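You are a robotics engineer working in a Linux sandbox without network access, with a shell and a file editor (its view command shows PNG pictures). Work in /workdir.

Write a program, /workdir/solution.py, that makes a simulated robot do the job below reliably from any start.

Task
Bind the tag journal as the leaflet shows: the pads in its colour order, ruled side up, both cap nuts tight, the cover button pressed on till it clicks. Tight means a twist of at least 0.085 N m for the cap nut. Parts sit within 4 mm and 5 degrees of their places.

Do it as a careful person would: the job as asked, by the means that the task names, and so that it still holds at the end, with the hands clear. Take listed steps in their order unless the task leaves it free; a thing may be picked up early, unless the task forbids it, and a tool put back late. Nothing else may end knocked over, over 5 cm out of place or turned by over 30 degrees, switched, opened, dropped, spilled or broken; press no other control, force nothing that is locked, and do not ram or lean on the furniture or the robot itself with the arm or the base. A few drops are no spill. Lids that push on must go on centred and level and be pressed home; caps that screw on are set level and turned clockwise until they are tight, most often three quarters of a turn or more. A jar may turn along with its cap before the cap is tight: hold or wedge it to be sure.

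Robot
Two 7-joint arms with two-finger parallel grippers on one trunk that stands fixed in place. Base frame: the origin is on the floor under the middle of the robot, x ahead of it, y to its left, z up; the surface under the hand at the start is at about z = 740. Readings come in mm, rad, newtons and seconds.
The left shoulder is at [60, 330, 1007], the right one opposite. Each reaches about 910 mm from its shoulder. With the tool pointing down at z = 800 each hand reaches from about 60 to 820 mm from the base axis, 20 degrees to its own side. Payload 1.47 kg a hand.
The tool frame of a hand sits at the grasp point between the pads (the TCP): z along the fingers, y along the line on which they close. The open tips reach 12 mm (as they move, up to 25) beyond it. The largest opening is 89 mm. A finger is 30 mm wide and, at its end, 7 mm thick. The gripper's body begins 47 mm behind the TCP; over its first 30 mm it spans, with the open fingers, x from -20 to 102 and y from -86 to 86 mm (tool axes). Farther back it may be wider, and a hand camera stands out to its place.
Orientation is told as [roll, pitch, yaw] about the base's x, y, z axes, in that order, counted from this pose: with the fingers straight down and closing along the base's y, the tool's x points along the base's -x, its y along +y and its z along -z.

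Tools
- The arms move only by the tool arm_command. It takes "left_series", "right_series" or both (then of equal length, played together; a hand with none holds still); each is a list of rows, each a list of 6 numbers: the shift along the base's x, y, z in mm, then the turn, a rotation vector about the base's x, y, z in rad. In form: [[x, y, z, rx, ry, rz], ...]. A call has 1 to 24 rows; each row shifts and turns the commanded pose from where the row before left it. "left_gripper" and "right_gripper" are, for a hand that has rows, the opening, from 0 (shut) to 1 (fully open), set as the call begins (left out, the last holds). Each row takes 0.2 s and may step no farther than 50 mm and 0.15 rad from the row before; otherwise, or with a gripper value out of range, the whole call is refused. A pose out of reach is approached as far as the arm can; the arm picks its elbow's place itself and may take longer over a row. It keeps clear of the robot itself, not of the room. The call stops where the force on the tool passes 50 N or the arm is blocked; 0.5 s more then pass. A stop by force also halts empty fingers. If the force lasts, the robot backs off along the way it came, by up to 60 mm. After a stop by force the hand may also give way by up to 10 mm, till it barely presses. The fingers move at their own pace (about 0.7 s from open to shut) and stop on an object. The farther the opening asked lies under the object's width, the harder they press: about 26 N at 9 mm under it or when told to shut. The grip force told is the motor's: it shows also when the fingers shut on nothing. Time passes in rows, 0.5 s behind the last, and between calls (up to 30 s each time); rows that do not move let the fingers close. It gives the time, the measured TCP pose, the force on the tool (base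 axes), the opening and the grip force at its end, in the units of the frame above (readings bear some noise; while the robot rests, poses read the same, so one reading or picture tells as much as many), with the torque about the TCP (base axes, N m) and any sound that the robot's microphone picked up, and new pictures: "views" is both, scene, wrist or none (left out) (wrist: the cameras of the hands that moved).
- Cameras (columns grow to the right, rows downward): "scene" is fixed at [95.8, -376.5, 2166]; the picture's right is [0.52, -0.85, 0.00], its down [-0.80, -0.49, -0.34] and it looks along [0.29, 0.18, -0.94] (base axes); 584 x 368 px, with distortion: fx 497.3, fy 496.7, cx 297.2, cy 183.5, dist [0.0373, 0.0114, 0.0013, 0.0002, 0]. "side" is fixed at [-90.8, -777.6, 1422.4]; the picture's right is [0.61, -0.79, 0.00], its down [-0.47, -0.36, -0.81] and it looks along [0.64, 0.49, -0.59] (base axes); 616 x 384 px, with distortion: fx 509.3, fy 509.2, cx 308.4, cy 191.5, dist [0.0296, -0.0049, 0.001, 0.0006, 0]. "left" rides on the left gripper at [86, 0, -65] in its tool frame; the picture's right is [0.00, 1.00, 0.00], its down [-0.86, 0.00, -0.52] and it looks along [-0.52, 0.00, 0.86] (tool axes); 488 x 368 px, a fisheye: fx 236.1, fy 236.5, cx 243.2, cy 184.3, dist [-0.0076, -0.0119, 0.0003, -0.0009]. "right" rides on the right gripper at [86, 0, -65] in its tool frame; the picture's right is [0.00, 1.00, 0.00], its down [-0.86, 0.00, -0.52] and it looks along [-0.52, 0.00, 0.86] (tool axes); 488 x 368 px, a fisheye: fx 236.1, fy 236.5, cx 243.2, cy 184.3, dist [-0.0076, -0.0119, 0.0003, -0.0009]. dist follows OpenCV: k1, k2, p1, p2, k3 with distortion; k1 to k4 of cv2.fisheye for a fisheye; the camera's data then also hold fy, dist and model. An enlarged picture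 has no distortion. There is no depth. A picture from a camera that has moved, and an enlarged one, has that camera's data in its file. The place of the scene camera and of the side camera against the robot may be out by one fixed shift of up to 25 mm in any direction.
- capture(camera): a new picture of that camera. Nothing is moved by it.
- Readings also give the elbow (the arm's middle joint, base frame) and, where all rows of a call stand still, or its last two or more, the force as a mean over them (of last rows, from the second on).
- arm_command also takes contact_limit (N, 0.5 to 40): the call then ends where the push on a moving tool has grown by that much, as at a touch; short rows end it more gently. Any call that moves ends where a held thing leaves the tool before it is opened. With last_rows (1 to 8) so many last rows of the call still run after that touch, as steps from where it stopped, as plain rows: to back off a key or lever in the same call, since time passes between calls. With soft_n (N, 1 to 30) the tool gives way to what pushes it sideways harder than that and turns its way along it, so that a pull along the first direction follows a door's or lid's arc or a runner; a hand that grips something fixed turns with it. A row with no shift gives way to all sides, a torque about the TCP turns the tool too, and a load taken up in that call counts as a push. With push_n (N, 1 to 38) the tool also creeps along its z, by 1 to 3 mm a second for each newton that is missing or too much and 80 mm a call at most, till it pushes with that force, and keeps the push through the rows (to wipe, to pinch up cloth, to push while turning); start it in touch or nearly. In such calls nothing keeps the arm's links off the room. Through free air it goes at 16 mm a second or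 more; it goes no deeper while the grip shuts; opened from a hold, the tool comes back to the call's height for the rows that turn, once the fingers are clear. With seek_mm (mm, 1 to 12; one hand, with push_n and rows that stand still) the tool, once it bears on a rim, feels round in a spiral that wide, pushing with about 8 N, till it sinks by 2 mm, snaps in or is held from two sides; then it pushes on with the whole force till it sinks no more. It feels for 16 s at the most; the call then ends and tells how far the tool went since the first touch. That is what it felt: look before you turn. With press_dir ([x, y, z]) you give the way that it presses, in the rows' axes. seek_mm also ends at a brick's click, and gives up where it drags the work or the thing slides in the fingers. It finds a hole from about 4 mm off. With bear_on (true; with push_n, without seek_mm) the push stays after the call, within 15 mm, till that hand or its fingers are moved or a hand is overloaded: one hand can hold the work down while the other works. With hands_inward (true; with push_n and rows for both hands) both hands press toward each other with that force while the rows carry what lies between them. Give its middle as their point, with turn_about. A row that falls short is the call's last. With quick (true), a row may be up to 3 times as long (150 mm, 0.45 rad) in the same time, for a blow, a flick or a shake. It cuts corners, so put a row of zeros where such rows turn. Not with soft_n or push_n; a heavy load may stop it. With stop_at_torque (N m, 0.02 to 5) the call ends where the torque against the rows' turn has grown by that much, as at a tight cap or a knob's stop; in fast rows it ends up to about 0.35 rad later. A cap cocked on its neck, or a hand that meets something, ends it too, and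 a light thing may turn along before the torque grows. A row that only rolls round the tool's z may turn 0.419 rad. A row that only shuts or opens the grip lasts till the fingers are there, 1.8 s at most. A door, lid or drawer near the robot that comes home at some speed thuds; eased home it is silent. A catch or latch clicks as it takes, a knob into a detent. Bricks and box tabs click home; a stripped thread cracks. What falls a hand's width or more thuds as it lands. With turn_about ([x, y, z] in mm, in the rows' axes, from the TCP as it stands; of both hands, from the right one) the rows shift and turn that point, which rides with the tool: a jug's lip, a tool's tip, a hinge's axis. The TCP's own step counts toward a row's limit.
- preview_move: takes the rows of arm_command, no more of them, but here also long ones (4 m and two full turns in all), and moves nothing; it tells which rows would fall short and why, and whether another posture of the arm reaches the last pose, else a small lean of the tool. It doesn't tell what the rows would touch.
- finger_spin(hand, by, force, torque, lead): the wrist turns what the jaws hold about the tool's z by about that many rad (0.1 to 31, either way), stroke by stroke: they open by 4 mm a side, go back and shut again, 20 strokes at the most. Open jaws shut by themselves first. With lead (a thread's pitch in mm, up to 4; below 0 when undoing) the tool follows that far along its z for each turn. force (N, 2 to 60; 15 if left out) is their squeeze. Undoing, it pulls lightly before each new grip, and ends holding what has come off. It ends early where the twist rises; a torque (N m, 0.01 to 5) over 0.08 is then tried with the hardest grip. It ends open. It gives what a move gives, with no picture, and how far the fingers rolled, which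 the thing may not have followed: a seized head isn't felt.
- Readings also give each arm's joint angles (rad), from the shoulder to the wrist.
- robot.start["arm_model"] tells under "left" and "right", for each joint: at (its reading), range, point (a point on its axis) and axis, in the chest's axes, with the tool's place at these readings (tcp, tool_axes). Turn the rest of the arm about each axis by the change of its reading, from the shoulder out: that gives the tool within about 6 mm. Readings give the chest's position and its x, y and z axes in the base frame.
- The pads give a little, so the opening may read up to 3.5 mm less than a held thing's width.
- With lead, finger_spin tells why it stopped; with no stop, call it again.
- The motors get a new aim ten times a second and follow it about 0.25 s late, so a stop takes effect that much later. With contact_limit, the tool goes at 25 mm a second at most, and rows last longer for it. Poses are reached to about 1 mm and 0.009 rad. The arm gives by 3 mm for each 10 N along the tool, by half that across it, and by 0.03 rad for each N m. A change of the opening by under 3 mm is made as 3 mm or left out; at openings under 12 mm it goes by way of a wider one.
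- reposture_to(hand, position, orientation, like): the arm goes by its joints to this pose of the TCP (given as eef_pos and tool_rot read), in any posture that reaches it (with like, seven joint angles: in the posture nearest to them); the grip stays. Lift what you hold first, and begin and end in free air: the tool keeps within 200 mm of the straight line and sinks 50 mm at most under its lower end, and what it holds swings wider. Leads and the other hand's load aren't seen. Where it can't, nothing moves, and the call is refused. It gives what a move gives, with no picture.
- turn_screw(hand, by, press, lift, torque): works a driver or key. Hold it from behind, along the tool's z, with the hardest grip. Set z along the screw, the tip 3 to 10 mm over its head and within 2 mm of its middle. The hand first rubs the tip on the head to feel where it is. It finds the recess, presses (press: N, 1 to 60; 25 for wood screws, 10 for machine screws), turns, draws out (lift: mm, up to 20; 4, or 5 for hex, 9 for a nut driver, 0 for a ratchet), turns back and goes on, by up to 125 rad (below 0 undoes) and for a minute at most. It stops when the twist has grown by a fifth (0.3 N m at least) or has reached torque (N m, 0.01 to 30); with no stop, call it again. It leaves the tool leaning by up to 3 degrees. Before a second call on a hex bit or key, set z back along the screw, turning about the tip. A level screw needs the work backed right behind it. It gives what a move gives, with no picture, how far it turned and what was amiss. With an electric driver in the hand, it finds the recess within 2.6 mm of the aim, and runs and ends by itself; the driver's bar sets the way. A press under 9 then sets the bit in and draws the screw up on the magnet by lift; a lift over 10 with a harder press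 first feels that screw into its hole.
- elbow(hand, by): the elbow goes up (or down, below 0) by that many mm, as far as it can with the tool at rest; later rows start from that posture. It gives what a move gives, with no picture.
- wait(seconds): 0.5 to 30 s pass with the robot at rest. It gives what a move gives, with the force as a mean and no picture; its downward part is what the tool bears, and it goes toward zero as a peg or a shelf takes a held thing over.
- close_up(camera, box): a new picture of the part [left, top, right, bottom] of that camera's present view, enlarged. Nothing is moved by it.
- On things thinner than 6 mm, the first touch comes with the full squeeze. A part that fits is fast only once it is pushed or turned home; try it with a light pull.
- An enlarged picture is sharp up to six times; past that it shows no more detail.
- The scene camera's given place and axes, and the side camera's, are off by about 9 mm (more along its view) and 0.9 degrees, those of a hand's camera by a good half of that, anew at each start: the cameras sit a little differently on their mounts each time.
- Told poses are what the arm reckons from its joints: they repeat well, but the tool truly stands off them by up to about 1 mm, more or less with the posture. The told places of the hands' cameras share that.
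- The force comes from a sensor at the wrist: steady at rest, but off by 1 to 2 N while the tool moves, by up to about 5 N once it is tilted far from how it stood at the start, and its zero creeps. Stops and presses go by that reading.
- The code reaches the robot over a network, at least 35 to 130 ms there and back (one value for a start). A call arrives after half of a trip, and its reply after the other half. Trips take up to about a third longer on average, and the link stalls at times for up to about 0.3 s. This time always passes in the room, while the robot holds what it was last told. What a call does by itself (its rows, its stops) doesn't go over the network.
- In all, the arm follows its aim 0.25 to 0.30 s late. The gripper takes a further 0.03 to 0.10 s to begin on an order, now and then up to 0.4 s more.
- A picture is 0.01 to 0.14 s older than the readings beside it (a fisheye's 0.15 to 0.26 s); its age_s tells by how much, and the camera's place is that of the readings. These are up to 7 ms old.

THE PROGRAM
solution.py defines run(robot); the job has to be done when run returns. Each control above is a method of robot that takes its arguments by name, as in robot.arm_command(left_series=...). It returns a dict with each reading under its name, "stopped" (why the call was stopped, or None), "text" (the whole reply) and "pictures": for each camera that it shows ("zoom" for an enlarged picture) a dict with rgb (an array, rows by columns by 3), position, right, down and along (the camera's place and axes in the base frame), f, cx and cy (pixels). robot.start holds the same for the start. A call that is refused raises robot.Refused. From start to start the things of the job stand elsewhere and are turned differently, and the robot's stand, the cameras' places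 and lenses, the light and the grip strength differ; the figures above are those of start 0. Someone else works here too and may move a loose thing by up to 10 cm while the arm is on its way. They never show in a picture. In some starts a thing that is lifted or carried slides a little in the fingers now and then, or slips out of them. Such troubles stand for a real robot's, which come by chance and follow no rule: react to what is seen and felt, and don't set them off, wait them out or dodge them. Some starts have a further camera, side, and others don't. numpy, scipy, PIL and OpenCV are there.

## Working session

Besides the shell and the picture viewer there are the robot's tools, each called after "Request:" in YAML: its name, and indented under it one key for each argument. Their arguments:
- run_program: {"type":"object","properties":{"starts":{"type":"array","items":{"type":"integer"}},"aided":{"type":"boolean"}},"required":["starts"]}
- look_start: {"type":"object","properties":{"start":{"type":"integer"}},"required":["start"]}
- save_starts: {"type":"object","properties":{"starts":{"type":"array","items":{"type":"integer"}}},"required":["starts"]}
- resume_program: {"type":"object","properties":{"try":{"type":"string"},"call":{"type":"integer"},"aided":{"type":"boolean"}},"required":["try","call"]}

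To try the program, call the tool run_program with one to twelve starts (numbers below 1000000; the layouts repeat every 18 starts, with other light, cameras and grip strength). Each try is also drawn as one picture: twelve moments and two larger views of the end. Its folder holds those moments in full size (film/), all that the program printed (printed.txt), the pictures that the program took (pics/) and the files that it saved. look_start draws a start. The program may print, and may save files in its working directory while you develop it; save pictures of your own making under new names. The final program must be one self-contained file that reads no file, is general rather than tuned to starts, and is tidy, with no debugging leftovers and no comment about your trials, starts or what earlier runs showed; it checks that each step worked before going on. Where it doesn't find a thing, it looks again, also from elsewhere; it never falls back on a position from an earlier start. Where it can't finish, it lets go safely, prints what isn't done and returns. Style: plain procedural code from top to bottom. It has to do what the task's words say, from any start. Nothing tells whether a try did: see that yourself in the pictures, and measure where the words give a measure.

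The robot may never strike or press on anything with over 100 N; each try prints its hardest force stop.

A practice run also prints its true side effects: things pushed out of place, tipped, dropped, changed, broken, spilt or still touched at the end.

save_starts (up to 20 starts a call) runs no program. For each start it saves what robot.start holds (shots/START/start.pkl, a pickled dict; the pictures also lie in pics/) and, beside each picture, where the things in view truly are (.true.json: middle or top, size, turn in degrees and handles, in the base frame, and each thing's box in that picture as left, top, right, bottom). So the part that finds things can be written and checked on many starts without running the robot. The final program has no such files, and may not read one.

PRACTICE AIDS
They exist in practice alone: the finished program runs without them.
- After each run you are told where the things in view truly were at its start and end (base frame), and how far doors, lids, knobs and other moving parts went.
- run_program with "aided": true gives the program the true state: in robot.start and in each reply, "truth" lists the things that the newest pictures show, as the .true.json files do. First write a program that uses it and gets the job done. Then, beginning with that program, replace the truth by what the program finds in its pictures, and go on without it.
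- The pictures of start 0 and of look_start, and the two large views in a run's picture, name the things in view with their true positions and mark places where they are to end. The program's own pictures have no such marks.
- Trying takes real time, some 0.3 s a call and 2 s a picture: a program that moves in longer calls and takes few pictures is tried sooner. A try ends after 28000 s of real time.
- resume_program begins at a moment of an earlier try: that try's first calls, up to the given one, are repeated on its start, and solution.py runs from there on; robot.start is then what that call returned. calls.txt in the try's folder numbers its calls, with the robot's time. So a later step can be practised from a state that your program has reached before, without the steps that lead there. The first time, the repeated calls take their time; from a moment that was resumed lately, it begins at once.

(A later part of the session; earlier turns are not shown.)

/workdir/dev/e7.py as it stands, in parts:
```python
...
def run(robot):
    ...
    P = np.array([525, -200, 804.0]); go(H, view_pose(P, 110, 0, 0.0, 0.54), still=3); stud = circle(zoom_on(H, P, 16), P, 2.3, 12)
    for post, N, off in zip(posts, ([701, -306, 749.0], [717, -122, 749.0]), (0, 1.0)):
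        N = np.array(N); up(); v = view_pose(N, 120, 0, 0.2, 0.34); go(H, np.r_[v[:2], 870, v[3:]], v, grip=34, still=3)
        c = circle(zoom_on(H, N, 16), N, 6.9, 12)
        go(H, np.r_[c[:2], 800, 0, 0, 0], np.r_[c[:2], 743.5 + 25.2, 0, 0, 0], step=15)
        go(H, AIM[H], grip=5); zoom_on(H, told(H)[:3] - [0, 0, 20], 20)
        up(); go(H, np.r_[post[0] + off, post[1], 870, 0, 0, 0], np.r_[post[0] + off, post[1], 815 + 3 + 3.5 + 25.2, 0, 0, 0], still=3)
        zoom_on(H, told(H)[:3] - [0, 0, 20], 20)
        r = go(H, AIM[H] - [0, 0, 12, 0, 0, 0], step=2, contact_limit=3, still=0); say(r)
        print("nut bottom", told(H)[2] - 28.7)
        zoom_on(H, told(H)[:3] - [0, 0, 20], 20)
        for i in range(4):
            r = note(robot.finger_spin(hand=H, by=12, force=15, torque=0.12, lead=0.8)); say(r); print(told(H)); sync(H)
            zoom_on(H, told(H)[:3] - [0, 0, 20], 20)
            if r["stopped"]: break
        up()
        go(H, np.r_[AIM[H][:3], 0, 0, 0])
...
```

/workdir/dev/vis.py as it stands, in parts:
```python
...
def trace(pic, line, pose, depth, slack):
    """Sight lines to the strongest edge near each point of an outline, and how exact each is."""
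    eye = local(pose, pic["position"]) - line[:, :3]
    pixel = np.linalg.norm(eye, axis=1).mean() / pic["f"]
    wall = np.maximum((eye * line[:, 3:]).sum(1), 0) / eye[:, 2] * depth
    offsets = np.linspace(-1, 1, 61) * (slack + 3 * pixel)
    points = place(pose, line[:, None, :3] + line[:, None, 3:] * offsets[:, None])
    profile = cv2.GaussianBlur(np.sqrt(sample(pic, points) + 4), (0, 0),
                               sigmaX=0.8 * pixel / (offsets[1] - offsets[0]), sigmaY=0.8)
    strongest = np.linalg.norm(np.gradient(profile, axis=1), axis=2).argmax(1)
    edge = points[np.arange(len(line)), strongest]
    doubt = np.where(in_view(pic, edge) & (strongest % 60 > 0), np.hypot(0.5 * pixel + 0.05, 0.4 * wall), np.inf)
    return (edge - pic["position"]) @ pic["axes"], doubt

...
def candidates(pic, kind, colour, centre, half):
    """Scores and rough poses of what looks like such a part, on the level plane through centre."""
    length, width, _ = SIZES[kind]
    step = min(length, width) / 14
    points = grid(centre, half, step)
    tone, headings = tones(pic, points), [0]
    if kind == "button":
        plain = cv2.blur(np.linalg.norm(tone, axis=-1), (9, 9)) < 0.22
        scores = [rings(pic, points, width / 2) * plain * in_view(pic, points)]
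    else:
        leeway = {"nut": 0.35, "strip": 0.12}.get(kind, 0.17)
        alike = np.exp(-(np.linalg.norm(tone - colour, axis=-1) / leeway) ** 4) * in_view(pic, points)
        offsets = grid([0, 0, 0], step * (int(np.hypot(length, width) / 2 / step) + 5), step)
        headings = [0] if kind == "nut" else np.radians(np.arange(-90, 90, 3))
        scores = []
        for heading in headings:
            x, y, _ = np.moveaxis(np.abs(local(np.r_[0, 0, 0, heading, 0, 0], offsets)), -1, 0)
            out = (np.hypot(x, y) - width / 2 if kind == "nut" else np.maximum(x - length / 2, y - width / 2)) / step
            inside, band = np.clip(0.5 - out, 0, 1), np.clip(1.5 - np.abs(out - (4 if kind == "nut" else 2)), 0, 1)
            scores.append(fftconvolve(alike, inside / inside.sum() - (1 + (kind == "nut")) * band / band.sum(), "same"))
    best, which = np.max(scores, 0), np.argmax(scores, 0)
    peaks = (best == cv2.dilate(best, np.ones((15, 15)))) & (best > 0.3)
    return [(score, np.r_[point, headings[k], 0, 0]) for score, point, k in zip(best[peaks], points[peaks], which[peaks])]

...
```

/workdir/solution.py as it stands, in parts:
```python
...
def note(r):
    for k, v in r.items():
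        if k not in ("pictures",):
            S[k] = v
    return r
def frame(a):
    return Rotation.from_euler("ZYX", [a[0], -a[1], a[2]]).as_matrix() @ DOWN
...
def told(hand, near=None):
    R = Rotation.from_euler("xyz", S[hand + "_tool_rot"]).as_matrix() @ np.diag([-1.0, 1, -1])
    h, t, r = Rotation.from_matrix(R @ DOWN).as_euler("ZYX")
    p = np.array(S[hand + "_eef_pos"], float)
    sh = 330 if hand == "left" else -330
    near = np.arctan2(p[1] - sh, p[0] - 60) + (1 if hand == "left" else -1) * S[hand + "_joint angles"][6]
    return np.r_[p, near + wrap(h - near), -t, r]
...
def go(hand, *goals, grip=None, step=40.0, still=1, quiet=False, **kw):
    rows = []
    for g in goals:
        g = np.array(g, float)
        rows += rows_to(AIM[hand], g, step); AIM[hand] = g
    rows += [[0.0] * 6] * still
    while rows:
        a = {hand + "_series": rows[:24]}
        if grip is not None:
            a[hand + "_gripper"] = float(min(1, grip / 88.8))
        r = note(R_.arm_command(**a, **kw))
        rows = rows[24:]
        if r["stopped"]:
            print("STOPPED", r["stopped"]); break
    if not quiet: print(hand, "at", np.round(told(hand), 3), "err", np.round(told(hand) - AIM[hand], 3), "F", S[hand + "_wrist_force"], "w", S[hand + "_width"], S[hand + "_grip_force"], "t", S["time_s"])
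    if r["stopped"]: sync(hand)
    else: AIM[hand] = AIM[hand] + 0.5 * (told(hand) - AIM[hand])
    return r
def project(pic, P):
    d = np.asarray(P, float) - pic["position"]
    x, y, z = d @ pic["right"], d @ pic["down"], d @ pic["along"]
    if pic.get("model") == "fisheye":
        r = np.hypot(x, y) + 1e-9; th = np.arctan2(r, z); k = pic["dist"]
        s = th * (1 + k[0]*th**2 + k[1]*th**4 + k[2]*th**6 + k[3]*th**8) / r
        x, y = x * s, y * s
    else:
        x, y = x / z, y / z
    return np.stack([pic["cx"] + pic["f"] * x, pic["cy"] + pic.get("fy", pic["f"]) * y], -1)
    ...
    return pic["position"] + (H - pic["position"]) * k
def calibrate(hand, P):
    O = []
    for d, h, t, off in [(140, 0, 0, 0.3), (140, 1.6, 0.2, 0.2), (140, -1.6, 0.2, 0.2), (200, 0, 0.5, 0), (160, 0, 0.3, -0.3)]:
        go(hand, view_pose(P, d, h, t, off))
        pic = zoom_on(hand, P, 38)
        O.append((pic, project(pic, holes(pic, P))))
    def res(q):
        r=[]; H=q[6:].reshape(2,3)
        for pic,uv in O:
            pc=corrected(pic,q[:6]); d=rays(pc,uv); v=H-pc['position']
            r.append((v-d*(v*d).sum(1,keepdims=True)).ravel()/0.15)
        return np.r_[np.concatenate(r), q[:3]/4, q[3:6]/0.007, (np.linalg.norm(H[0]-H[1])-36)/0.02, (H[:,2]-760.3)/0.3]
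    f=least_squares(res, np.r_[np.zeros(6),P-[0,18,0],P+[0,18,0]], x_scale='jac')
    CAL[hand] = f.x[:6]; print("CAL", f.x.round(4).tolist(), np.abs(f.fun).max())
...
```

Request:
resume_program:
  try: "runs/012_start2"
  call: 37

```text
start 2: the program ran to its end; ended at 96 s after 12 calls; force stops 0; side effects: none; picture: runs/016_start2/film.png
truly, at the start (base frame, mm): paper pad middle [521.0, 2.0, 757.0], turned -83.0 degrees; paper pad middle [516.0, -517.0, 757.0], turned -75.0 degrees; paper pad middle [551.0, -172.0, 757.0], turned -80.0 degrees; paper pad middle [508.0, 89.0, 757.0], turned -83.0 degrees; paper pad middle [563.0, -687.0, 757.0], turned -75.0 degrees; paper pad middle [495.0, -432.0, 757.0], turned -73.0 degrees; paper pad middle [534.0, -85.0, 757.0], turned -83.0 degrees; cover board middle [539.0, -602.0, 758.0], turned -75.0 degrees; binding strip middle [667.0, 38.0, 756.0], turned -75.0 degrees; cap nut middle [759.0, -255.0, 747.0], turned -98.0 degrees; cap nut middle [807.0, -626.0, 747.0], turned -116.0 degrees; cover button middle [713.0, -418.0, 746.0], turned 145.0 degrees; back board middle [615.0, -300.0, 783.0], turned -90.0 degrees; paper rest middle [526.0, -42.0, 747.0], turned -81.0 degrees; paper rest middle [525.0, -560.0, 747.0], turned -75.0 degrees; fittings board middle [676.0, 4.0, 747.0], turned -75.0 degrees
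truly, at the end (base frame, mm): paper pad middle [521.0, 2.0, 757.0], turned -83.0 degrees; paper pad middle [516.0, -517.0, 757.0], turned -75.0 degrees; paper pad middle [551.0, -172.0, 757.0], turned -80.0 degrees; paper pad middle [508.0, 89.0, 757.0], turned -83.0 degrees; paper pad middle [563.0, -687.0, 757.0], turned -75.0 degrees; paper pad middle [495.0, -432.0, 757.0], turned -73.0 degrees; paper pad middle [534.0, -85.0, 757.0], turned -83.0 degrees; cover board middle [539.0, -602.0, 758.0], turned -75.0 degrees; binding strip middle [667.0, 38.0, 756.0], turned -75.0 degrees; cap nut middle [759.0, -255.0, 747.0], turned -98.0 degrees; cap nut middle [807.0, -626.0, 747.0], turned -116.0 degrees; cover button middle [713.0, -418.0, 746.0], turned 145.0 degrees; paper rest middle [526.0, -42.0, 747.0], turned -81.0 degrees; fittings board middle [676.0, 4.0, 747.0], turned -75.0 degrees; back board middle [615.0, -300.0, 783.0], turned -90.0 degrees; leaflet middle [888.0, -218.0, 873.0], turned -88.0 degrees
[ 545.6 -151.1  932.6   -0.4    0.3] [ 1.14  1.48 -1.96  1.56 -1.64 -1.66  3.06] [225.9, -86.8, 1054.9] 77.6
[ 536.  -132.   930.2   -0.3    0.3] [ 1.19  1.48 -1.96  1.57 -1.64 -1.65  3.06] [213.0, -79.0, 1052.9] 78.6
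[ 536.8 -274.7  930.2   -0.2    0.3] [ 1.09  1.17 -1.76  1.84 -1.85 -1.38  2.59] [228.2, -118.0, 1130.9] 79.9
[ 538.3 -418.8  931.4   -0.2    0.3] [ 0.74  1.06 -1.67  1.83 -1.85 -1.36  2.18] [282.1, -198.0, 1155.0] 81.3
[ 539.1 -562.1  930.1   -0.1    0.3] [ 0.23  1.   -1.45  1.53 -1.87 -1.38  1.94] [315.1, -323.9, 1160.0] 82.7
[ 538.8 -705.9  930.4   -0.     0.3] [-0.56  1.22 -1.23  0.48 -1.77 -1.57  2.15] [270.8, -523.2, 1090.2] 84.4
[ 497.  -619.1  897.5    0.1    0.3] [-0.02  0.88 -1.19  1.55 -2.   -1.27  1.6 ] [297.0, -383.9, 1178.9] 86.6
[ 515.9 -520.7  897.     0.1    0.3] [ 0.31  0.77 -1.26  1.77 -2.04 -1.15  1.71] [280.9, -311.0, 1204.9] 87.9
[ 533.1 -421.9  896.5    0.2    0.3] [ 0.62  0.73 -1.32  1.86 -2.06 -1.07  1.89] [256.7, -253.0, 1216.0] 89.9
[ 551.3 -323.1  897.1    0.2    0.3] [ 0.86  0.78 -1.35  1.83 -2.06 -1.05  2.12] [237.8, -202.1, 1207.9] 91.0
[ 569.7 -223.4  897.8    0.2    0.3] [ 1.    0.87 -1.34  1.68 -2.05 -1.1   2.38] [228.9, -162.1, 1186.1] 93.0
[ 588.1 -124.6  897.2    0.2    0.3] [ 1.02  1.03 -1.32  1.37 -2.03 -1.2   2.69] [236.9, -135.9, 1147.1] 94.2
[606.2 -26.9 896.7   0.2   0.3] [ 0.87  1.33 -1.58  0.73 -1.7  -1.46  3.06] [284.0, -146.9, 1078.9] 95.7
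```

```bash
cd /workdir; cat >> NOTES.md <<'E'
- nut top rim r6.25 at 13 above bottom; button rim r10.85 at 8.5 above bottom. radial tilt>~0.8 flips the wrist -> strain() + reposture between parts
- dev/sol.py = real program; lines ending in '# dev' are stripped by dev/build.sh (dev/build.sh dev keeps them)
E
cat > dev/build.sh <<'E'
#!/bin/bash
cd /workdir
if [ "$1" = dev ]; then cat dev/sol.py dev/log.py $2 > solution.py; else grep -v '# dev$' dev/sol.py > solution.py; fi
python3 -m py_compile solution.py && wc -l solution.py
E
chmod +x dev/build.sh
cat > dev/log.py <<'E'

LOG = open("log.txt", "w")
KEPT = []
np.set_printoptions(suppress=True, linewidth=220, precision=2)
def log(*a):
    print(f"{NOW['time_s']:.0f}", *[round(float(x), 2) if isinstance(x, (float, np.floating)) else x for x in a], file=LOG, flush=True)
def keep(tag, pic, **kw):
    import pickle
    pickle.dump(dict(tag=tag, t=NOW["time_s"], pic=dict(pic, rgb=pic["rgb"].astype(np.float16)), **kw), open("kept.pkl", "ab"))
E
cat > dev/sol.py <<'E'
"""Binds the tag journal: the pads in the leaflet's order, cover, strip, cap nuts, cover button.

A pose is [x, y, z, heading, tilt, roll] in the base frame. A hand's own frame has x towards its
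camera and z up its wrist; a part's has its origin on the top outline and x towards its holes.
"""
import itertools

import cv2
import numpy as np
from scipy.optimize import least_squares
from scipy.signal import fftconvolve
from scipy.spatial.transform import Rotation

TABLE = 740.0
BOARD_TOP = 756.0
POST_TOP = 815.0
TRAVEL = 875.0
OPEN = 88.8
SHOULDERS = {"left": np.array([60, 330, 1007.0]), "right": np.array([60, -330, 1007.0])}
PARKED = {"left": np.array([380, 540, 1020, 0, 0, 0.0]), "right": np.array([380, -540, 1020, 0, 0, 0.0])}
HAND_BOXES = [((-20, 20), (-75, 75), (47, 65)), ((-32, 32), (-50, 50), (65, 160)), ((60, 104), (-12, 12), (55, 90)),
              ((-48, -28), (-25, 25), (85, 125)), ((-55, 55), (-55, 55), (160, 300))]
HAND = np.array([p for box in HAND_BOXES for p in itertools.product(*(np.linspace(*side, 4) for side in box))])

# Length, width and height of the top outline of each kind of part.
SIZES = {"pad": (147, 56, 6), "cover": (150, 58, 4), "strip": (24, 58, 5),
         "nut": (14, 14, 13), "lying nut": (14, 14, 7), "button": (22, 22, 8.5)}
# Where the fingertips go: ahead of the part's middle and above its underside.
HOLDS = {"pad": (3.5, 0.3), "cover": (4, 0.3), "strip": (-4, 0.7),
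         "nut": (0, 4), "lying nut": (10, 1), "button": (0, 2.5)}
HOLES = {"pad": 61.5, "cover": 62.0, "strip": 0.0}
RIMS = {"nut": 6.25, "button": 10.85, "post": 2.62, "stud": 2.3}
RED, BRASS, BLACK = np.array([0.32, -0.45, -0.38]), np.array([0.36, 0.11, -0.65]), np.array([-0.2, -0.25, -0.27])

NOW = {}      # the robot's latest readings
AIM = {}      # the pose last commanded, by hand
LENS = {}     # each hand's camera, in the hand's frame
WHITE = {}    # each camera's colour cast
SURVEY = []   # the latest pictures of the whole table
SCENE = {}    # poses of the leaflet and the journal
LEADS = {}    # where to look for a part, by name
HELD = {}     # the width of what a hand holds


class Setback(Exception):
    """A step did not work out."""


# Geometry

def wrap(angle):
    return (angle + np.pi) % (2 * np.pi) - np.pi


def axes(pose):
    return Rotation.from_euler("ZYX", [pose[3], -pose[4], pose[5]]).as_matrix()


def place(pose, points):
    return pose[:3] + np.asarray(points, float) @ axes(pose).T


def local(pose, points):
    return (np.asarray(points, float) - pose[:3]) @ axes(pose)


def pose_of(position, matrix, near=0.0):
    heading, tilt, roll = Rotation.from_matrix(matrix).as_euler("ZYX")
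    return np.r_[position, near + wrap(heading - near), -tilt, roll]


def compose(outer, inner):
    return pose_of(place(outer, inner[:3]), axes(outer) @ axes(inner), outer[3] + inner[3])


def inverse(pose):
    return pose_of(-pose[:3] @ axes(pose), axes(pose).T)


def raised(pose, by):
    return pose + [0, 0, by, 0, 0, 0]


def grid(centre, half, step):
    ticks = np.arange(-half, half + 1e-6, step)
    return np.stack(np.broadcast_arrays(centre[0] + ticks[:, None], centre[1] + ticks[None, :], centre[2]), -1)


def bearing(hand, point):
    return np.arctan2(point[1] - SHOULDERS[hand][1], point[0] - SHOULDERS[hand][0])


def tip(width):
    """How far the fingertips reach beyond the TCP at this opening."""
    return np.sqrt(55 ** 2 - (35.5 - (OPEN - width) / 2) ** 2) - 29.7


def strain(hand, pose):
    """Nought for an easy pose, more where the wrist is nearly straight, infinite out of reach."""
    fingers = -axes(pose)[:, 2]
    wrist = pose[:3] - 247 * fingers - SHOULDERS[hand]
    aside = wrist - (wrist @ fingers) * fingers
    wrist -= 76 * aside / np.linalg.norm(aside)
    span, azimuth = np.linalg.norm(wrist), np.arctan2(wrist[1], wrist[0])
    if not 150 < span < 636 or abs(pose[3] - azimuth) > 2.65:
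        return np.inf
    slope = np.arcsin(wrist[2] / span) - np.arccos((span ** 2 + 351 ** 2 - 300 ** 2) / (702 * span)) - 0.22
    _, sideways, upward = fingers @ axes([0, 0, 0, azimuth, slope, 0])
    return 5 * max(0, 0.35 - np.hypot(sideways, min(upward, 0)))


def leaflet_gap(points):
    x, y, z = local(SCENE["leaflet"], points).T
    return np.max([0.5 * z - 0.866 * x, np.abs(y) - 210, z - 265], 0)


def journal_gap(points):
    x, y, z = local(SCENE["journal"], points).T
    return np.minimum(np.max([np.abs(x + 62) - 75, np.abs(y) - 30, z], 0),
                      np.max([np.abs(x) - 7, np.abs(y) - 25, points[:, 2] - POST_TOP - 6], 0))


def finger_points(width):
    across = [side * (width / 2 + thick) for side in (-1, 1) for thick in (0, 7, 14)]
    return np.array(list(itertools.product((-15, -5, 5, 15), across, (-tip(width), 0, 20, 40))))


def risk(hand, pose, width):
    """What speaks against a pose: strain on the arm and nearness to the leaflet and the journal."""
    points = place(pose, np.vstack([HAND, finger_points(width)]))
    gap = leaflet_gap(points).min()
    if gap < 8:
        return np.inf
    if "journal" in SCENE:
        gap = min(gap, journal_gap(points).min())
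    return strain(hand, pose) + max(0, 20 - gap) / 8


# Moving

def told(hand):
    position = np.array(NOW[hand + "_eef_pos"], float)
    matrix = Rotation.from_euler("xyz", NOW[hand + "_tool_rot"]).as_matrix() * [-1, -1, 1]
    return pose_of(position, matrix, AIM[hand][3] if hand in AIM else 0)


def note(hand, reply):
    """Keep the readings of a call that leaves the hand where it sees fit."""
    NOW.update(reply)
    AIM[hand] = told(hand)
    return reply


def go(robot, hand, *goals, width=None, still=1, touch=None):
    """Move through the poses; with touch, only till the push has grown by that many newtons."""
    rows = []
    for goal in goals:
        change = goal - AIM[hand]
        count = max(np.linalg.norm(change[:3]) / (5 if touch else 40), np.abs(change[3:]).sum() / 0.14)
        poses = np.linspace(AIM[hand], goal, int(np.ceil(count)) + 1)
        rows += [np.r_[b[:3] - a[:3], Rotation.from_matrix(axes(b) @ axes(a).T).as_rotvec()].tolist()
                 for a, b in zip(poses, poses[1:])]
        AIM[hand] = goal
    rows += [[0.0] * 6] * still
    options = {"contact_limit": touch} if touch else {}
    if width is not None:
        options[hand + "_gripper"] = min(1.0, float(width) / OPEN)
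    for first in range(0, len(rows), 24):
        NOW.update(robot.arm_command(**{hand + "_series": rows[first:first + 24]}, **options))
        log("  go", hand, told(hand), np.array(NOW[hand + "_joint angles"]), NOW[hand + "_width"], NOW[hand + "_wrist_force"], NOW["stopped"] and NOW["stopped"][:110], [l for l in NOW["text"].split("\n") if "heard" in l or "reach" in l])  # dev
        if NOW["stopped"] or "out of reach" in NOW["text"]:
            note(hand, NOW)
            if touch and "as much as was asked" in NOW["text"]:
                return
            raise Setback(NOW["stopped"] or "a pose is out of reach")
    AIM[hand] = (AIM[hand] + told(hand)) / 2


def lifted(pose):
    return raised(pose, max(0, TRAVEL - pose[2]))


def drawn_back(pose):
    """The pose, if need be taken back towards the robot till the hand can pass the leaflet."""
    if "leaflet" not in SCENE:
        return pose
    beyond = local(SCENE["leaflet"], pose[:3])[0] + 60
    return pose - max(0, beyond) * np.r_[axes(SCENE["leaflet"])[:, 0], 0, 0, 0]


def park(robot, hand):
    """Take the hand out of the way and give the arm its usual posture back."""
    if np.linalg.norm(AIM[hand][:3] - PARKED[hand][:3]) > 5:
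        if AIM[hand][2] < 900:
            go(robot, hand, lifted(AIM[hand]), drawn_back(raised(lifted(AIM[hand]), 60)))
        del AIM[hand]
        note(hand, robot.reposture_to(hand=hand, position=PARKED[hand][:3].tolist(), orientation=[0, 0, np.pi],
                                      like=[-0.5, -0.3, 0, 2.3, 0, 1.2, -0.5]))
        log("  park", hand, told(hand), np.array(NOW[hand + "_joint angles"]), NOW["stopped"])  # dev


def travel(robot, hand, goal, width=None, still=4):
    """Go to a pose over the tops of things, with the other hand out of the way."""
    park(robot, "left" if hand == "right" else "right")
    start, end = lifted(AIM[hand]), lifted(goal)
    near = np.linalg.norm(end[:2] - start[:2]) < 30 and abs(end[3] - start[3]) < 0.2
    way = [] if near else [drawn_back(start), drawn_back(end)]
    go(robot, hand, start, *way, end, goal, width=width, still=still)


def viewpoint(hand, eye, heading, tilt):
    pose = np.r_[0, 0, 0, heading, tilt, 0]
    pose[:3] = eye - place(pose, LENS[hand]["position"])
    return pose


def go_above(robot, hand, point, height, heading):
    """Bring the camera over a point, or as nearly as the arm and the leaflet allow."""
    options = []
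    for tilt, back, turn in itertools.product((0.25, 0.45, 0.65, 0.85), (0, 40, 80), (0, -0.7, 0.7, -1.4, 1.4)):
        azimuth = bearing(hand, point)
        eye = point + [-back * np.cos(azimuth), -back * np.sin(azimuth), height]
        pose = viewpoint(hand, eye, heading + turn, tilt)
        options.append((risk(hand, pose, OPEN) + strain(hand, lifted(pose)) + tilt + back / 30 + abs(turn) / 2, pose))
    cost, pose = min(options, key=lambda option: option[0])
    if cost < np.inf:
        travel(robot, hand, pose, OPEN)
    return cost < np.inf


# Pictures

def project(pic, points):
    x, y, z = np.moveaxis((points - pic["position"]) @ pic["axes"], -1, 0)
    if pic.get("model") == "fisheye":
        radius = np.hypot(x, y) + 1e-9
        angle = np.arctan2(radius, z)
        scale = angle * np.polyval([*pic["dist"][::-1], 1], angle ** 2) / radius
    else:
        scale = 1 / np.maximum(z, 1e-3)
    return np.stack([pic["cx"] + pic["f"] * x * scale, pic["cy"] + pic.get("fy", pic["f"]) * y * scale], -1)


def sample(pic, points):
    uv = project(pic, points).astype(np.float32)
    return cv2.remap(pic["rgb"], uv[..., 0], uv[..., 1], cv2.INTER_LINEAR, borderMode=cv2.BORDER_REPLICATE)


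def in_view(pic, points):
    """Which points the picture shows, leaving out where a whole one has the gripper in it."""
    u, v = np.moveaxis(project(pic, points), -1, 0)
    rows, columns = pic["rgb"].shape[:2]
    seen = (u > 2) & (v > 2) & (u < columns - 3) & (v < rows - 3)
    if pic.get("model") == "fisheye":
        u, v = u - pic["cx"], v - pic["cy"]
        seen &= (np.hypot(u, v) < 0.95 * pic["f"]) & ((v < 36) | (np.abs(u) < 75) & (v < 110))
    return seen


def remounted(pic, error):
    return dict(pic, position=pic["position"] + pic["axes"] @ error[:3],
                axes=pic["axes"] @ Rotation.from_rotvec(error[3:]).as_matrix())


def prepared(raw):
    left, _, right = np.linalg.svd(np.stack([raw["right"], raw["down"], raw["along"]], 1))
    return dict(raw, axes=left @ right, cx=raw["cx"] - 0.5, cy=raw["cy"] - 0.5, rgb=raw["rgb"].astype(np.float32))


def picture(robot, hand, point=None, half=0):
    """A picture of the hand's camera, or a close-up of what lies within half of a point."""
    if point is None:
        raw = robot.capture(camera=hand)["pictures"][hand]
    else:
        lens, point = LENS[hand], local(told(hand), point)
        rows, columns = lens["rgb"].shape[:2]
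        size = int(np.clip(lens["f"] * half / np.linalg.norm(point - lens["position"]), 25, rows / 2))
        u, v = np.clip(project(lens, point), size, [columns - size, rows - size]).astype(int).tolist()
        raw = robot.close_up(camera=hand, box=[u - size, v - size, u + size, v + size])["pictures"]["zoom"]
    pic = remounted(prepared(raw), LENS[hand]["error"])
    if hand not in WHITE:
        points = grid([*pic["position"][:2], TABLE], 300, 4)
        grey = np.median(sample(pic, points)[in_view(pic, points)], 0)
        WHITE[hand] = grey / grey.mean()
    return dict(pic, rgb=pic["rgb"] / WHITE[hand], hand=hand)


def tones(pic, points):
    """Colours of the picture at a grid of points: nought on the bare table, brightness counting little."""
    level = np.log(sample(pic, points) + 2)
    light = level.mean(-1, keepdims=True)
    grey = np.exp(-((level - light) ** 2).sum(-1) / 0.01) * in_view(pic, points) + 1e-9
    level -= np.median(light[grey >= np.percentile(grey, 90) / 2])
    return level - 0.75 * level.mean(-1, keepdims=True)


def rings(pic, points, radius):
    """How well a circle of this radius round each point of a grid lies on edges."""
    image = cv2.GaussianBlur(np.sqrt(sample(pic, points) + 4), (0, 0), 1.0)
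    gx, gy = np.gradient(image, axis=(0, 1))
    strength = (gx ** 2 + gy ** 2).sum(-1)
    field = ((gx + 1j * gy) ** 2).sum(-1) / (strength + 8 * np.median(strength) + 1e-9)
    radius /= np.linalg.norm(points[0, 1] - points[0, 0])
    ticks = np.arange(-int(radius + 4), int(radius + 4) + 1)
    offset = ticks[:, None] + 1j * ticks[None, :]
    kernel = np.exp(-0.8 * (np.abs(offset) - radius) ** 2)
    return fftconvolve(field, kernel / kernel.sum() * np.exp(-2j * np.angle(offset)), "same").real


def candidates(pic, kind, colour, centre, half):
    """Scores and rough poses of what looks like such a part, on the level plane through centre."""
    length, width, _ = SIZES[kind]
    step = min(length, width) / 14
    points = grid(centre, half, step)
    tone = tones(pic, points)
    headings = np.radians(np.arange(-90, 90, 3)) if kind in HOLES else [0]
    if kind == "button":
        plain = cv2.blur(np.linalg.norm(tone, axis=-1), (9, 9)) < 0.22
        scores = [rings(pic, points, width / 2) * plain * in_view(pic, points)]
    else:
        leeway = {"nut": 0.35, "strip": 0.12}.get(kind, 0.17)
        alike = np.exp(-(np.linalg.norm(tone - colour, axis=-1) / leeway) ** 4) * in_view(pic, points)
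        offsets = grid([0, 0, 0], step * (int(np.hypot(length, width) / 2 / step) + 5), step)
        scores = []
        for heading in headings:
            x, y, _ = np.moveaxis(np.abs(local(np.r_[0, 0, 0, heading, 0, 0], offsets)), -1, 0)
            if kind == "nut":
                out, margin, weight = (np.hypot(x, y) - width / 2) / step, 4, 2
            else:
                out, margin, weight = np.maximum(x - length / 2, y - width / 2) / step, 2, 1
            inside, band = np.clip(0.5 - out, 0, 1), np.clip(1.5 - np.abs(out - margin), 0, 1)
            scores.append(fftconvolve(alike, inside / inside.sum() - weight * band / band.sum(), "same"))
    best, which = np.max(scores, 0), np.argmax(scores, 0)
    peaks = (best == cv2.dilate(best, np.ones((15, 15)))) & (best > 0.3)
    return [(score, np.r_[point, headings[k], 0, 0])
            for score, point, k in zip(best[peaks], points[peaks], which[peaks])]


def circle(x, y, radius, count):
    angle = np.linspace(0, 2 * np.pi, count, endpoint=False)
    normal = np.stack([np.cos(angle), np.sin(angle), 0 * angle], 1)
    return np.c_[[x, y, 0] + radius * normal, normal]


def rectangle(length, width, gap):
    xs = np.arange(gap - length / 2, length / 2 - gap / 2, gap)
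    ys = np.arange(gap - width / 2, width / 2 - gap / 2, gap)
    return np.array([[x, side * width / 2, 0, 0, side, 0] for side in (-1, 1) for x in xs]
                    + [[side * length / 2, y, 0, side, 0, 0] for side in (-1, 1) for y in ys], float)


def outline(kind):
    """Points on the edges of a part seen from above, each with the direction that leads off the part."""
    if kind in RIMS:
        return circle(0, 0, RIMS[kind], 60)
    if kind == "lying nut":
        line = rectangle(13.4, 14, 0.7)
        line[line[:, 0] > 3.5, 1] *= 0.89
        return line
    holes = [circle(HOLES[kind], y, 3.25, 24) * [1, 1, 1, -1, -1, -1] for y in (-18, 18)]
    return np.vstack([rectangle(*SIZES[kind][:2], 2), *holes])


def trace(pic, line, pose, depth, slack):
    """Sight lines to the strongest edge near each point of an outline, and how exact each is."""
    eye = local(pose, pic["position"]) - line[:, :3]
    pixel = np.linalg.norm(eye, axis=1).mean() / pic["f"]
    wall = np.maximum((eye * line[:, 3:]).sum(1), 0) / eye[:, 2] * depth
    offsets = np.linspace(-1, 1, 61) * (slack + 3 * pixel)
    points = place(pose, line[:, None, :3] + line[:, None, 3:] * offsets[:, None])
    profile = cv2.GaussianBlur(np.sqrt(sample(pic, points) + 4), (0, 0),
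                               sigmaX=0.8 * pixel / (offsets[1] - offsets[0]), sigmaY=0.8)
    strongest = np.linalg.norm(np.gradient(profile, axis=1), axis=2).argmax(1)
    edge = points[np.arange(len(line)), strongest]
    doubt = np.where(in_view(pic, edge) & (strongest % 60 > 0), np.hypot(0.5 * pixel + 0.05, 0.4 * wall), np.inf)
    return (edge - pic["position"]) @ pic["axes"], doubt


def fit(pics, line, pose, spread, slack, depth=0, mount_spread=(0,) * 6):
    """Lay an outline on the edges in the pictures. Gives its pose, the share that agrees and the camera's error."""
    spread = np.r_[spread, 0.1, mount_spread]
    free = spread > 0
    first = np.r_[pose, np.zeros(7)]
    state = first.copy()

    def misfit(change, soft):
        state[free] = first[free] + change * spread[free]
        gaps = []
        for pic, (sight, doubt) in zip(pics, traces):
            pic = remounted(pic, state[7:])
            eye, sight = local(state, pic["position"]), sight @ pic["axes"].T @ axes(state)
            hit = eye - sight * eye[2] / sight[:, 2:]
            gaps.append((((hit - line[:, :3]) * line[:, 3:]).sum(1) - state[6]) / doubt)
        gaps = np.concatenate(gaps)
        return np.r_[np.sign(gaps) * soft * np.sqrt(np.log1p((gaps / soft) ** 2)), 2 * change]

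    change = np.zeros(free.sum())
    for reach, soft in ((slack, 4), (slack / 2, 2), (slack / 5, 1), (slack / 8, 1)):
        traces = [trace(remounted(pic, state[7:]), line, state, depth, reach) for pic in pics]
        change = least_squares(misfit, change, args=[soft]).x
    traced = np.isfinite(np.concatenate([doubt for _, doubt in traces]))
    agree = traced & (np.abs(misfit(change, 100)[:len(traced)]) < 1.5)
    keep("fit", pics[0], line=line, pose=pose, end=state[:6].copy(), agree=agree, spread=spread, slack=slack, depth=depth)  # dev
    return state[:6], agree.mean(), state[7:]


def clutter(pics, centre, half, step):
    """A grid of points on the table, and which of them are not seen to be bare."""
    points = grid([*centre[:2], TABLE], half, step)
    bare = [(np.linalg.norm(tones(pic, points), axis=-1) < 0.2) & in_view(pic, points) for pic in pics]
    return points, ~np.any(bare, 0)


# The table, the leaflet and the journal

def survey(robot):
    """Take pictures of the whole table from above."""
    pics = []
    for hand, y, order in (("left", 150, 1), ("right", -550, 1), ("right", -200, -1)):
        for x, tilt in ((430, 0.25), (600, 0.35), (720, 0.55))[::order]:
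            travel(robot, hand, viewpoint(hand, [x, y, 1100], 0, tilt), OPEN)
            pics.append(picture(robot, hand))
            keep("survey", pics[-1])  # dev
    SURVEY[:] = pics
    LEADS.clear()


def find_leaflet():
    """Pose of the middle of the leaflet's lower edge, where the table turns white."""
    best, pose = 0.12, None
    for pic, heading in itertools.product(SURVEY, np.radians(np.arange(-30, 31, 1.5))):
        if pic["position"][0] < 660:
            continue
        points = place(np.r_[850, -150, TABLE, heading, 0, 0], grid([0, 0, 0], 500, 2.5)[140:-140])
        light = np.log(sample(pic, points).mean(-1) + 2)
        rise = np.clip(np.roll(light, -1, 0) - np.roll(light, 2, 0), -0.25, 0.25) * in_view(pic, points)
        score = cv2.filter2D(rise[2:-1], -1, np.r_[-np.ones(12), np.ones(169), -np.ones(12)][None]) / 169
        if score.max() > best:
            best = score.max()
            pose = np.r_[points[2:-1][np.unravel_index(score.argmax(), score.shape)], heading, 0, 0]
    log("leaflet", pose, best)  # dev
    if pose is None:
        raise Setback("the leaflet is not found")
    return pose


def read_leaflet(robot):
    """The pads that the leaflet's panels 2 to 8 put on, as (name, kind, colour)."""
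    leaflet = SCENE["leaflet"]
    eye = place(leaflet, [min(-90, 730 - leaflet[0]), 0, 440])
    travel(robot, "right", viewpoint("right", eye, leaflet[3], 0.75))
    pic, face = picture(robot, "right"), leaflet + [0, 0, 0, 0, np.radians(60), 0]
    keep("read", pic, face=face)  # dev
    swatch = np.array([[0.7 * (a + b), 0.7 * (b - a), 0] for a in range(-14, 15, 2) for b in (-3, -1, 1, 3)])
    middles = np.array([[[232 - 88 * (k // 5), 165 - 81 * (k % 5), 0]] for k in range(1, 8)])
    best = -np.inf
    for shift in grid([0, 0, 0], 24, 2).reshape(-1, 3):
        level = np.log(sample(pic, place(face, middles + shift + swatch)) + 2)
        tint = level - level.mean(-1, keepdims=True)
        usual = np.median(tint, 1, keepdims=True)
        score = (np.linalg.norm(usual, axis=-1) - np.linalg.norm(tint - usual, axis=-1)).mean()
        if score > best:
            paper = np.log(sample(pic, place(face, middles + shift + 0.4 * swatch + [16, 20, 0])) + 2)
            best, ink = score, np.median(level, 1) - np.median(paper, 1)
    colours = ink - 0.75 * ink.mean(1, keepdims=True) + 0.15
    log("read", best, colours.ravel())  # dev
    if min(np.linalg.norm(a - b) for a, b in itertools.combinations(colours, 2)) < 0.15:
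        raise Setback("the leaflet's colours cannot be told apart")
    return [(f"pad {k + 1}", "pad", colour) for k, colour in enumerate(colours)]


def ranked(found, kind):
    """Candidates, the likeliest first and one to a place, without the leaflet's drawings."""
    options, poses = [], []
    for score, pose in found:
        if leaflet_gap(pose[None, :3])[0] > 5:
            x, y, _ = local(SCENE["journal"], pose[:3]) if "journal" in SCENE else (np.inf,) * 3
            options.append((score - 0.4 * (abs(x + 62) < 95 and abs(y) < 48), pose))
    for _, pose in sorted(options, key=lambda option: -option[0]):
        if all(np.linalg.norm(pose[:2] - other[:2]) > 0.5 * SIZES[kind][1] + 15 for other in poses):
            poses.append(pose)
    return poses


def sightings(kind, colour):
    """Where the survey shows something like this part."""
    level = TABLE + (16 if kind in HOLES else 8)
    return ranked([found for pic in SURVEY
                   for found in candidates(pic, kind, colour, [*pic["position"][:2], level], 260)], kind)[:4]


def facing(pic, kind, pose):
    """The pose of a plate with x towards the end that has the holes."""
    spots = np.array([[[end * HOLES[kind] + x, y + side, 0] for side in (-18, 18) for x in (-1, 1) for y in (-1, 1)]
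                      for end in (1, -1)])
    ahead, behind = np.log(sample(pic, place(pose, spots)) + 2).mean((1, 2))
    return pose if ahead <= behind or kind == "strip" else compose(pose, np.r_[0, 0, 0, np.pi, 0, 0])


def calibrate(robot, hand, pads):
    """Find how the hand's camera sits on its mount, from several views of one pad on its rest."""
    handy = SHOULDERS[hand][:2] * 0.6 + [480, 0]
    seen = [(colour, pose) for _, kind, colour in pads for pose in sightings(kind, colour)[:1]]
    for colour, pose in sorted(seen, key=lambda pad: np.linalg.norm(pad[1][:2] - handy))[:3]:
        pics, pose = [], np.r_[pose[:2], TABLE + 20, pose[3:]]
        for x, y, z, turn, tilt in ((0, 0, 190, 0, 0.25), (0, -60, 200, 1.57, 0.55), (0, 0, 190, 1.57, 0.2),
                                    (0, 0, 280, 0, 0.3), (70, 0, 200, 0, 0), (0, 0, 190, -1.57, 0.2),
                                    (0, 60, 200, -1.57, 0.55)):
            view = viewpoint(hand, place(pose, [x, y, z]), pose[3] + turn, tilt)
            if risk(hand, view, OPEN) < 1:
                travel(robot, hand, view)
                pics.append(picture(robot, hand, pose[:3], 100))
        found = candidates(pics[0], "pad", colour, pose[:3], 130) if len(pics) > 4 else []
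        if found:
            pose = max(found, key=lambda option: option[0])[1]
            rough, _, _ = fit(pics[:1], outline("pad")[:-48], pose, [10, 10, 10, 0.1, 0.02, 0.02], 10, 6)
            pose[3] = facing(pics[0], "pad", rough)[3]
            pose, agree, error = fit(pics, outline("pad"), pose, [10, 10, 0.3, 0.05, 0.01, 0.01], 18, 6,
                                     [5, 5, 5, 0.01, 0.01, 0.01])
            log("calibrate", hand, len(pics), pose, agree, error * [1, 1, 1, 1000, 1000, 1000])  # dev
            if agree > 0.8:
                LENS[hand] = dict(remounted(LENS[hand], error), error=error)
                SURVEY[:] = [remounted(pic, error) if pic["hand"] == hand else pic for pic in SURVEY]
                return
    raise Setback(f"the {hand} camera could not be checked against a pad")


def find_pin(robot, kind, point, half):
    """Where a post or the cover's stud stands, seen from straight above."""
    for _ in range(3):
        view = viewpoint("right", np.r_[point[:2], TRAVEL + 66], 0, 0)
        travel(robot, "right", view)
        pic, points = picture(robot, "right", point, half + 6), grid(point, half + 4, 0.2)[:, :]
        score = rings(pic, points, RIMS[kind])[20:-20, 20:-20]
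        rough = points[20:-20, 20:-20][np.unravel_index(score.argmax(), score.shape)]
        pose, agree, _ = fit([pic], outline(kind), np.r_[rough, 0, 0, 0], [1, 1, 0, 0, 0, 0], 0.4)
        log("pin", kind, pose[:3], score.max(), agree)  # dev
        if agree > 0.5 and np.linalg.norm(pose[:2] - point[:2]) < 3:
            return pose[:3]
        point = pose[:3] if agree > 0.5 else point
    raise Setback(f"the {kind} is not seen")


def find_posts(robot, half=5):
    """Measure the journal's pose: between its two posts, on top of what is bound so far."""
    journal = SCENE["journal"]
    right, left = [find_pin(robot, "post", np.r_[place(journal, [0, y, 0])[:2], POST_TOP - 2], half) for y in (-18, 18)]
    if abs(np.linalg.norm(left - right) - 36) > 1:
        raise Setback("the posts are not seen clearly")
    journal[:2] = (right + left)[:2] / 2
    journal[3] = np.arctan2(right[0] - left[0], left[1] - right[1])
    log("journal", journal, np.linalg.norm(left - right))  # dev


def find_journal(robot):
    """The back board is the red board that has the cradle's wood and brass all round it."""
    def warmth(pose):
        pic = min(SURVEY, key=lambda pic: np.linalg.norm(pic["position"][:2] - pose[:2]))
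        offsets = grid([0, 0, 0], 100, 4)
        tone = tones(pic, place(pose, offsets))[(np.abs(np.abs(offsets[..., 1]) - 38) < 4) & (np.abs(offsets[..., 0]) < 75)]
        log("warmth", pose, np.median(tone[:, 0] - tone[:, 2]))  # dev
        return np.median(tone[:, 0] - tone[:, 2])

    SCENE.pop("journal", None)
    boards = sightings("cover", RED)
    if not boards:
        raise Setback("the back board is not found")
    board = max(boards, key=warmth)
    SCENE["journal"] = np.r_[place(board, [HOLES["cover"], 0, 0])[:2], BOARD_TOP, board[3], 0, 0]
    find_posts(robot, 12)


def get_ready(robot):
    """Look round, read the leaflet, check the cameras and find the journal. Gives the pads in order."""
    survey(robot)
    SCENE["leaflet"] = find_leaflet()
    pads = read_leaflet(robot)
    for hand in ("left", "right"):
        if not LENS[hand]["error"].any():
            calibrate(robot, hand, pads)
    SCENE["leaflet"] = find_leaflet()
    find_journal(robot)
    return pads


# Finding a part

def measure(pic, kind, rough):
    """The kind and the pose of the part in a close-up from above, or None if it does not show one."""
    if kind in HOLES:
        spread = [5, 5, 10, 0.1, 0.1, 0.1] if kind != "strip" else [5, 5, 10, 0.1, 0.02, 0.05]
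        pose, agree, _ = fit([pic], outline(kind)[:-48], rough, spread, 8 if kind != "strip" else 4, SIZES[kind][2])
        log("measure", kind, pose, agree)  # dev
        return (kind, facing(pic, kind, pose)) if agree > 0.6 else None
    pose, agree, _ = fit([pic], outline(kind), np.r_[rough[:2], TABLE + SIZES[kind][2], 0, 0, 0], [5, 5, 10, 0, 0, 0], 3)
    log("measure", kind, pose, agree)  # dev
    if agree > 0.8 or kind == "button":
        return (kind, pose) if agree > 0.4 else None
    fits = [fit([pic], outline("lying nut"), np.r_[rough[:2], TABLE + 7, heading, 0, 0], [3, 3, 3, 0.4, 0, 0], 2)
            for heading in np.radians(np.arange(-180, 180, 30))]
    pose, agree, _ = max(fits, key=lambda result: result[1])
    log("lying", pose, np.array([f[1] for f in fits]))  # dev
    return ("lying nut", pose) if agree > 0.5 else None


def inspect(robot, part, guess):
    """Look closely where a part is thought to be. Gives its kind, its pose and the picture, or None."""
    _, kind, colour = part
    large = kind in ("pad", "cover")
    point = np.r_[guess[:2], TABLE + (16 if kind in HOLES else 8)]
    for _ in range(3):
        left, right = (np.linalg.norm(point[:2] - shoulder[:2]) for shoulder in SHOULDERS.values())
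        hand = "right" if right < max(left, 700) else "left"
        heading = bearing(hand, point)
        if large:
            heading += wrap(2 * (guess[3] - heading)) / 2
        if not go_above(robot, hand, point, 195 if large else 165, heading):
            return None
        pic = picture(robot, hand)
        keep("wide", pic, part=part, point=point)  # dev
        found = ranked([(score - np.linalg.norm(pose[:3] - point) / 400, pose)
                        for score, pose in candidates(pic, kind, colour, point, 200 if large else 140)], kind)
        log("inspect", part[0], point, found[:2])  # dev
        if not found:
            return None
        guess, shift, point = found[0], np.linalg.norm(found[0][:3] - point), found[0][:3]
        if shift < 12:
            pic = picture(robot, hand, point, 88 if large else 42)
            result = measure(pic, kind, guess)
            return result and (*result, pic)
    return None


def locate(robot, part):
    """Follow the leads to a part, and survey the table anew when they run out."""
    name, kind, colour = part
    for again in (False, True):
        if again:
            survey(robot)
        if name not in LEADS:
            LEADS[name] = sightings(kind, colour)
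        while LEADS[name]:
            result = inspect(robot, part, LEADS[name].pop(0))
            if result:
                LEADS[name].insert(0, result[1])
                return result
    raise Setback(f"the {name} is not found")


# Handling a part

def grasps(kind, pose, pic):
    """Ways to take a part, as (cost, hand, hand's pose, part's pose, whether it can go straight on)."""
    _, width, height = SIZES[kind]
    ahead, above = HOLDS[kind]
    points, busy = clutter([pic], pose, 50, 1)
    turns = np.radians(np.arange(-180, 180, 15)) if kind in RIMS else (0, np.pi)
    for hand, turn, tilt in itertools.product(SHOULDERS, turns, (0, 0.3, 0.45, 0.6, 0.75)):
        turned = compose(pose, np.r_[0, 0, 0, turn, 0, 0])
        backward = turn != 0 and kind in ("pad", "cover", "lying nut")
        corner = min(15, 2 / np.tan(tilt)) if tilt else 15 - (-ahead if backward else ahead)
        hold = np.r_[-corner, 0, above - height, 0, tilt, 0]
        grasp = compose(turned, compose(hold, np.r_[15, 0, tip(width), 0, 0, 0]))
        grasp[3] = bearing(hand, grasp) + wrap(grasp[3] - bearing(hand, grasp))
        direct = hand == "right" and tilt == 0 and not backward and kind != "lying nut"
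        cells = np.round(place(grasp, finger_points(width + 12)[::4])[:, :2] - points[0, 0, :2]).astype(int).clip(0, 100)
        cost = (risk(hand, grasp, width + 12) + strain(hand, lifted(grasp)) + 2 * (not direct) + 2 * tilt + backward
                + 0.1 * abs(grasp[3] - bearing(hand, grasp)) + 3 * busy[cells[:, 0], cells[:, 1]].mean() * (kind not in HOLES))
        yield cost, hand, grasp, turned if not backward else pose, direct


def pick_up(robot, hand, kind, grasp):
    width = SIZES[kind][1]
    travel(robot, hand, raised(grasp, 22), width + 12, still=1)
    go(robot, hand, grasp, touch=5)
    short = told(hand)[2] - grasp[2]
    if short > SIZES[kind][2] / 2:
        raise Setback("the fingers met something on their way down")
    go(robot, hand, raised(AIM[hand], 1.0 * (short > 1.5)), width=width - 9, still=4)
    log("pick", kind, hand, grasp, short, NOW[hand + "_width"])  # dev
    if abs(NOW[hand + "_width"] - width) > 3.5:
        go(robot, hand, width=width + 12, still=3)
        raise Setback("the fingers did not close on the part")
    HELD[hand] = width


def holds(hand):
    return hand in HELD and NOW[hand + "_width"] > HELD[hand] - 4


def let_go(robot, hand):
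    go(robot, hand, raised(AIM[hand], 0.5))
    go(robot, hand, width=HELD.pop(hand) + 10, still=3)
    go(robot, hand, lifted(AIM[hand]))


def put_aside(robot, hand, tilt):
    """Set what the hand holds down on a free part of the table near the robot. Gives the place."""
    points, busy = clutter(SURVEY, [420, -100], 240, 4)
    room = cv2.distanceTransform(np.pad(~busy, 1).astype(np.uint8), cv2.DIST_L2, 5)[1:-1, 1:-1] * 4
    lowest = max(15 * np.sin(abs(tilt)) + tip(HELD[hand]) * np.cos(tilt), 48 * np.sin(tilt) - 85 * np.cos(tilt))
    options = []
    for spot, gap in zip(points[::4, ::4].reshape(-1, 3), room[::4, ::4].ravel()):
        for heading in (-1.9, -1.4, -0.7, 0, 0.7, 1.4) if gap > 0.6 * min(room.max(), 100) else ():
            pose = np.r_[spot[:2], TABLE + lowest, heading, tilt, 0]
            cost = risk(hand, pose, 60) + strain("right", np.r_[pose[:4], 0, 0]) - min(gap, 110) / 15
            options.append((cost + 0.2 * abs(abs(heading - bearing(hand, spot)) - 1.3 * (tilt > 0.2)), pose))
    _, pose = min(options, key=lambda option: option[0])
    travel(robot, hand, raised(pose, 30), still=1)
    go(robot, hand, raised(pose, -2), touch=4)
    log("aside", hand, pose, told(hand)[2] - pose[2])  # dev
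    let_go(robot, hand)
    return pose


def in_hand(robot, kind, expected):
    """The pose of the held part in the right hand's frame."""
    hand, line = told("right"), outline(kind)
    if kind in HOLES:
        x, y, _ = place(expected, line[:, :3]).T
        line = line[(x > 25) | (np.abs(y) < 24) & (x > -15)]
    pose = compose(hand, expected)
    pic = picture(robot, "right", place(pose, [HOLES.get(kind, 0), 0, 0]), 40 if kind in HOLES else 20)
    pose, agree, _ = fit([pic], line, pose, [2, 2, 2, 0.03 * (kind in HOLES), 0.1, 0.02], 4 if kind in HOLES else 2,
                         SIZES[kind][2] * (kind in HOLES))
    held = compose(inverse(hand), pose)
    log("in hand", kind, held, held - expected, agree)  # dev
    if agree < 0.6:
        raise Setback("the part does not sit in the fingers as it should")
    return held


def line_up(robot, held, target, point):
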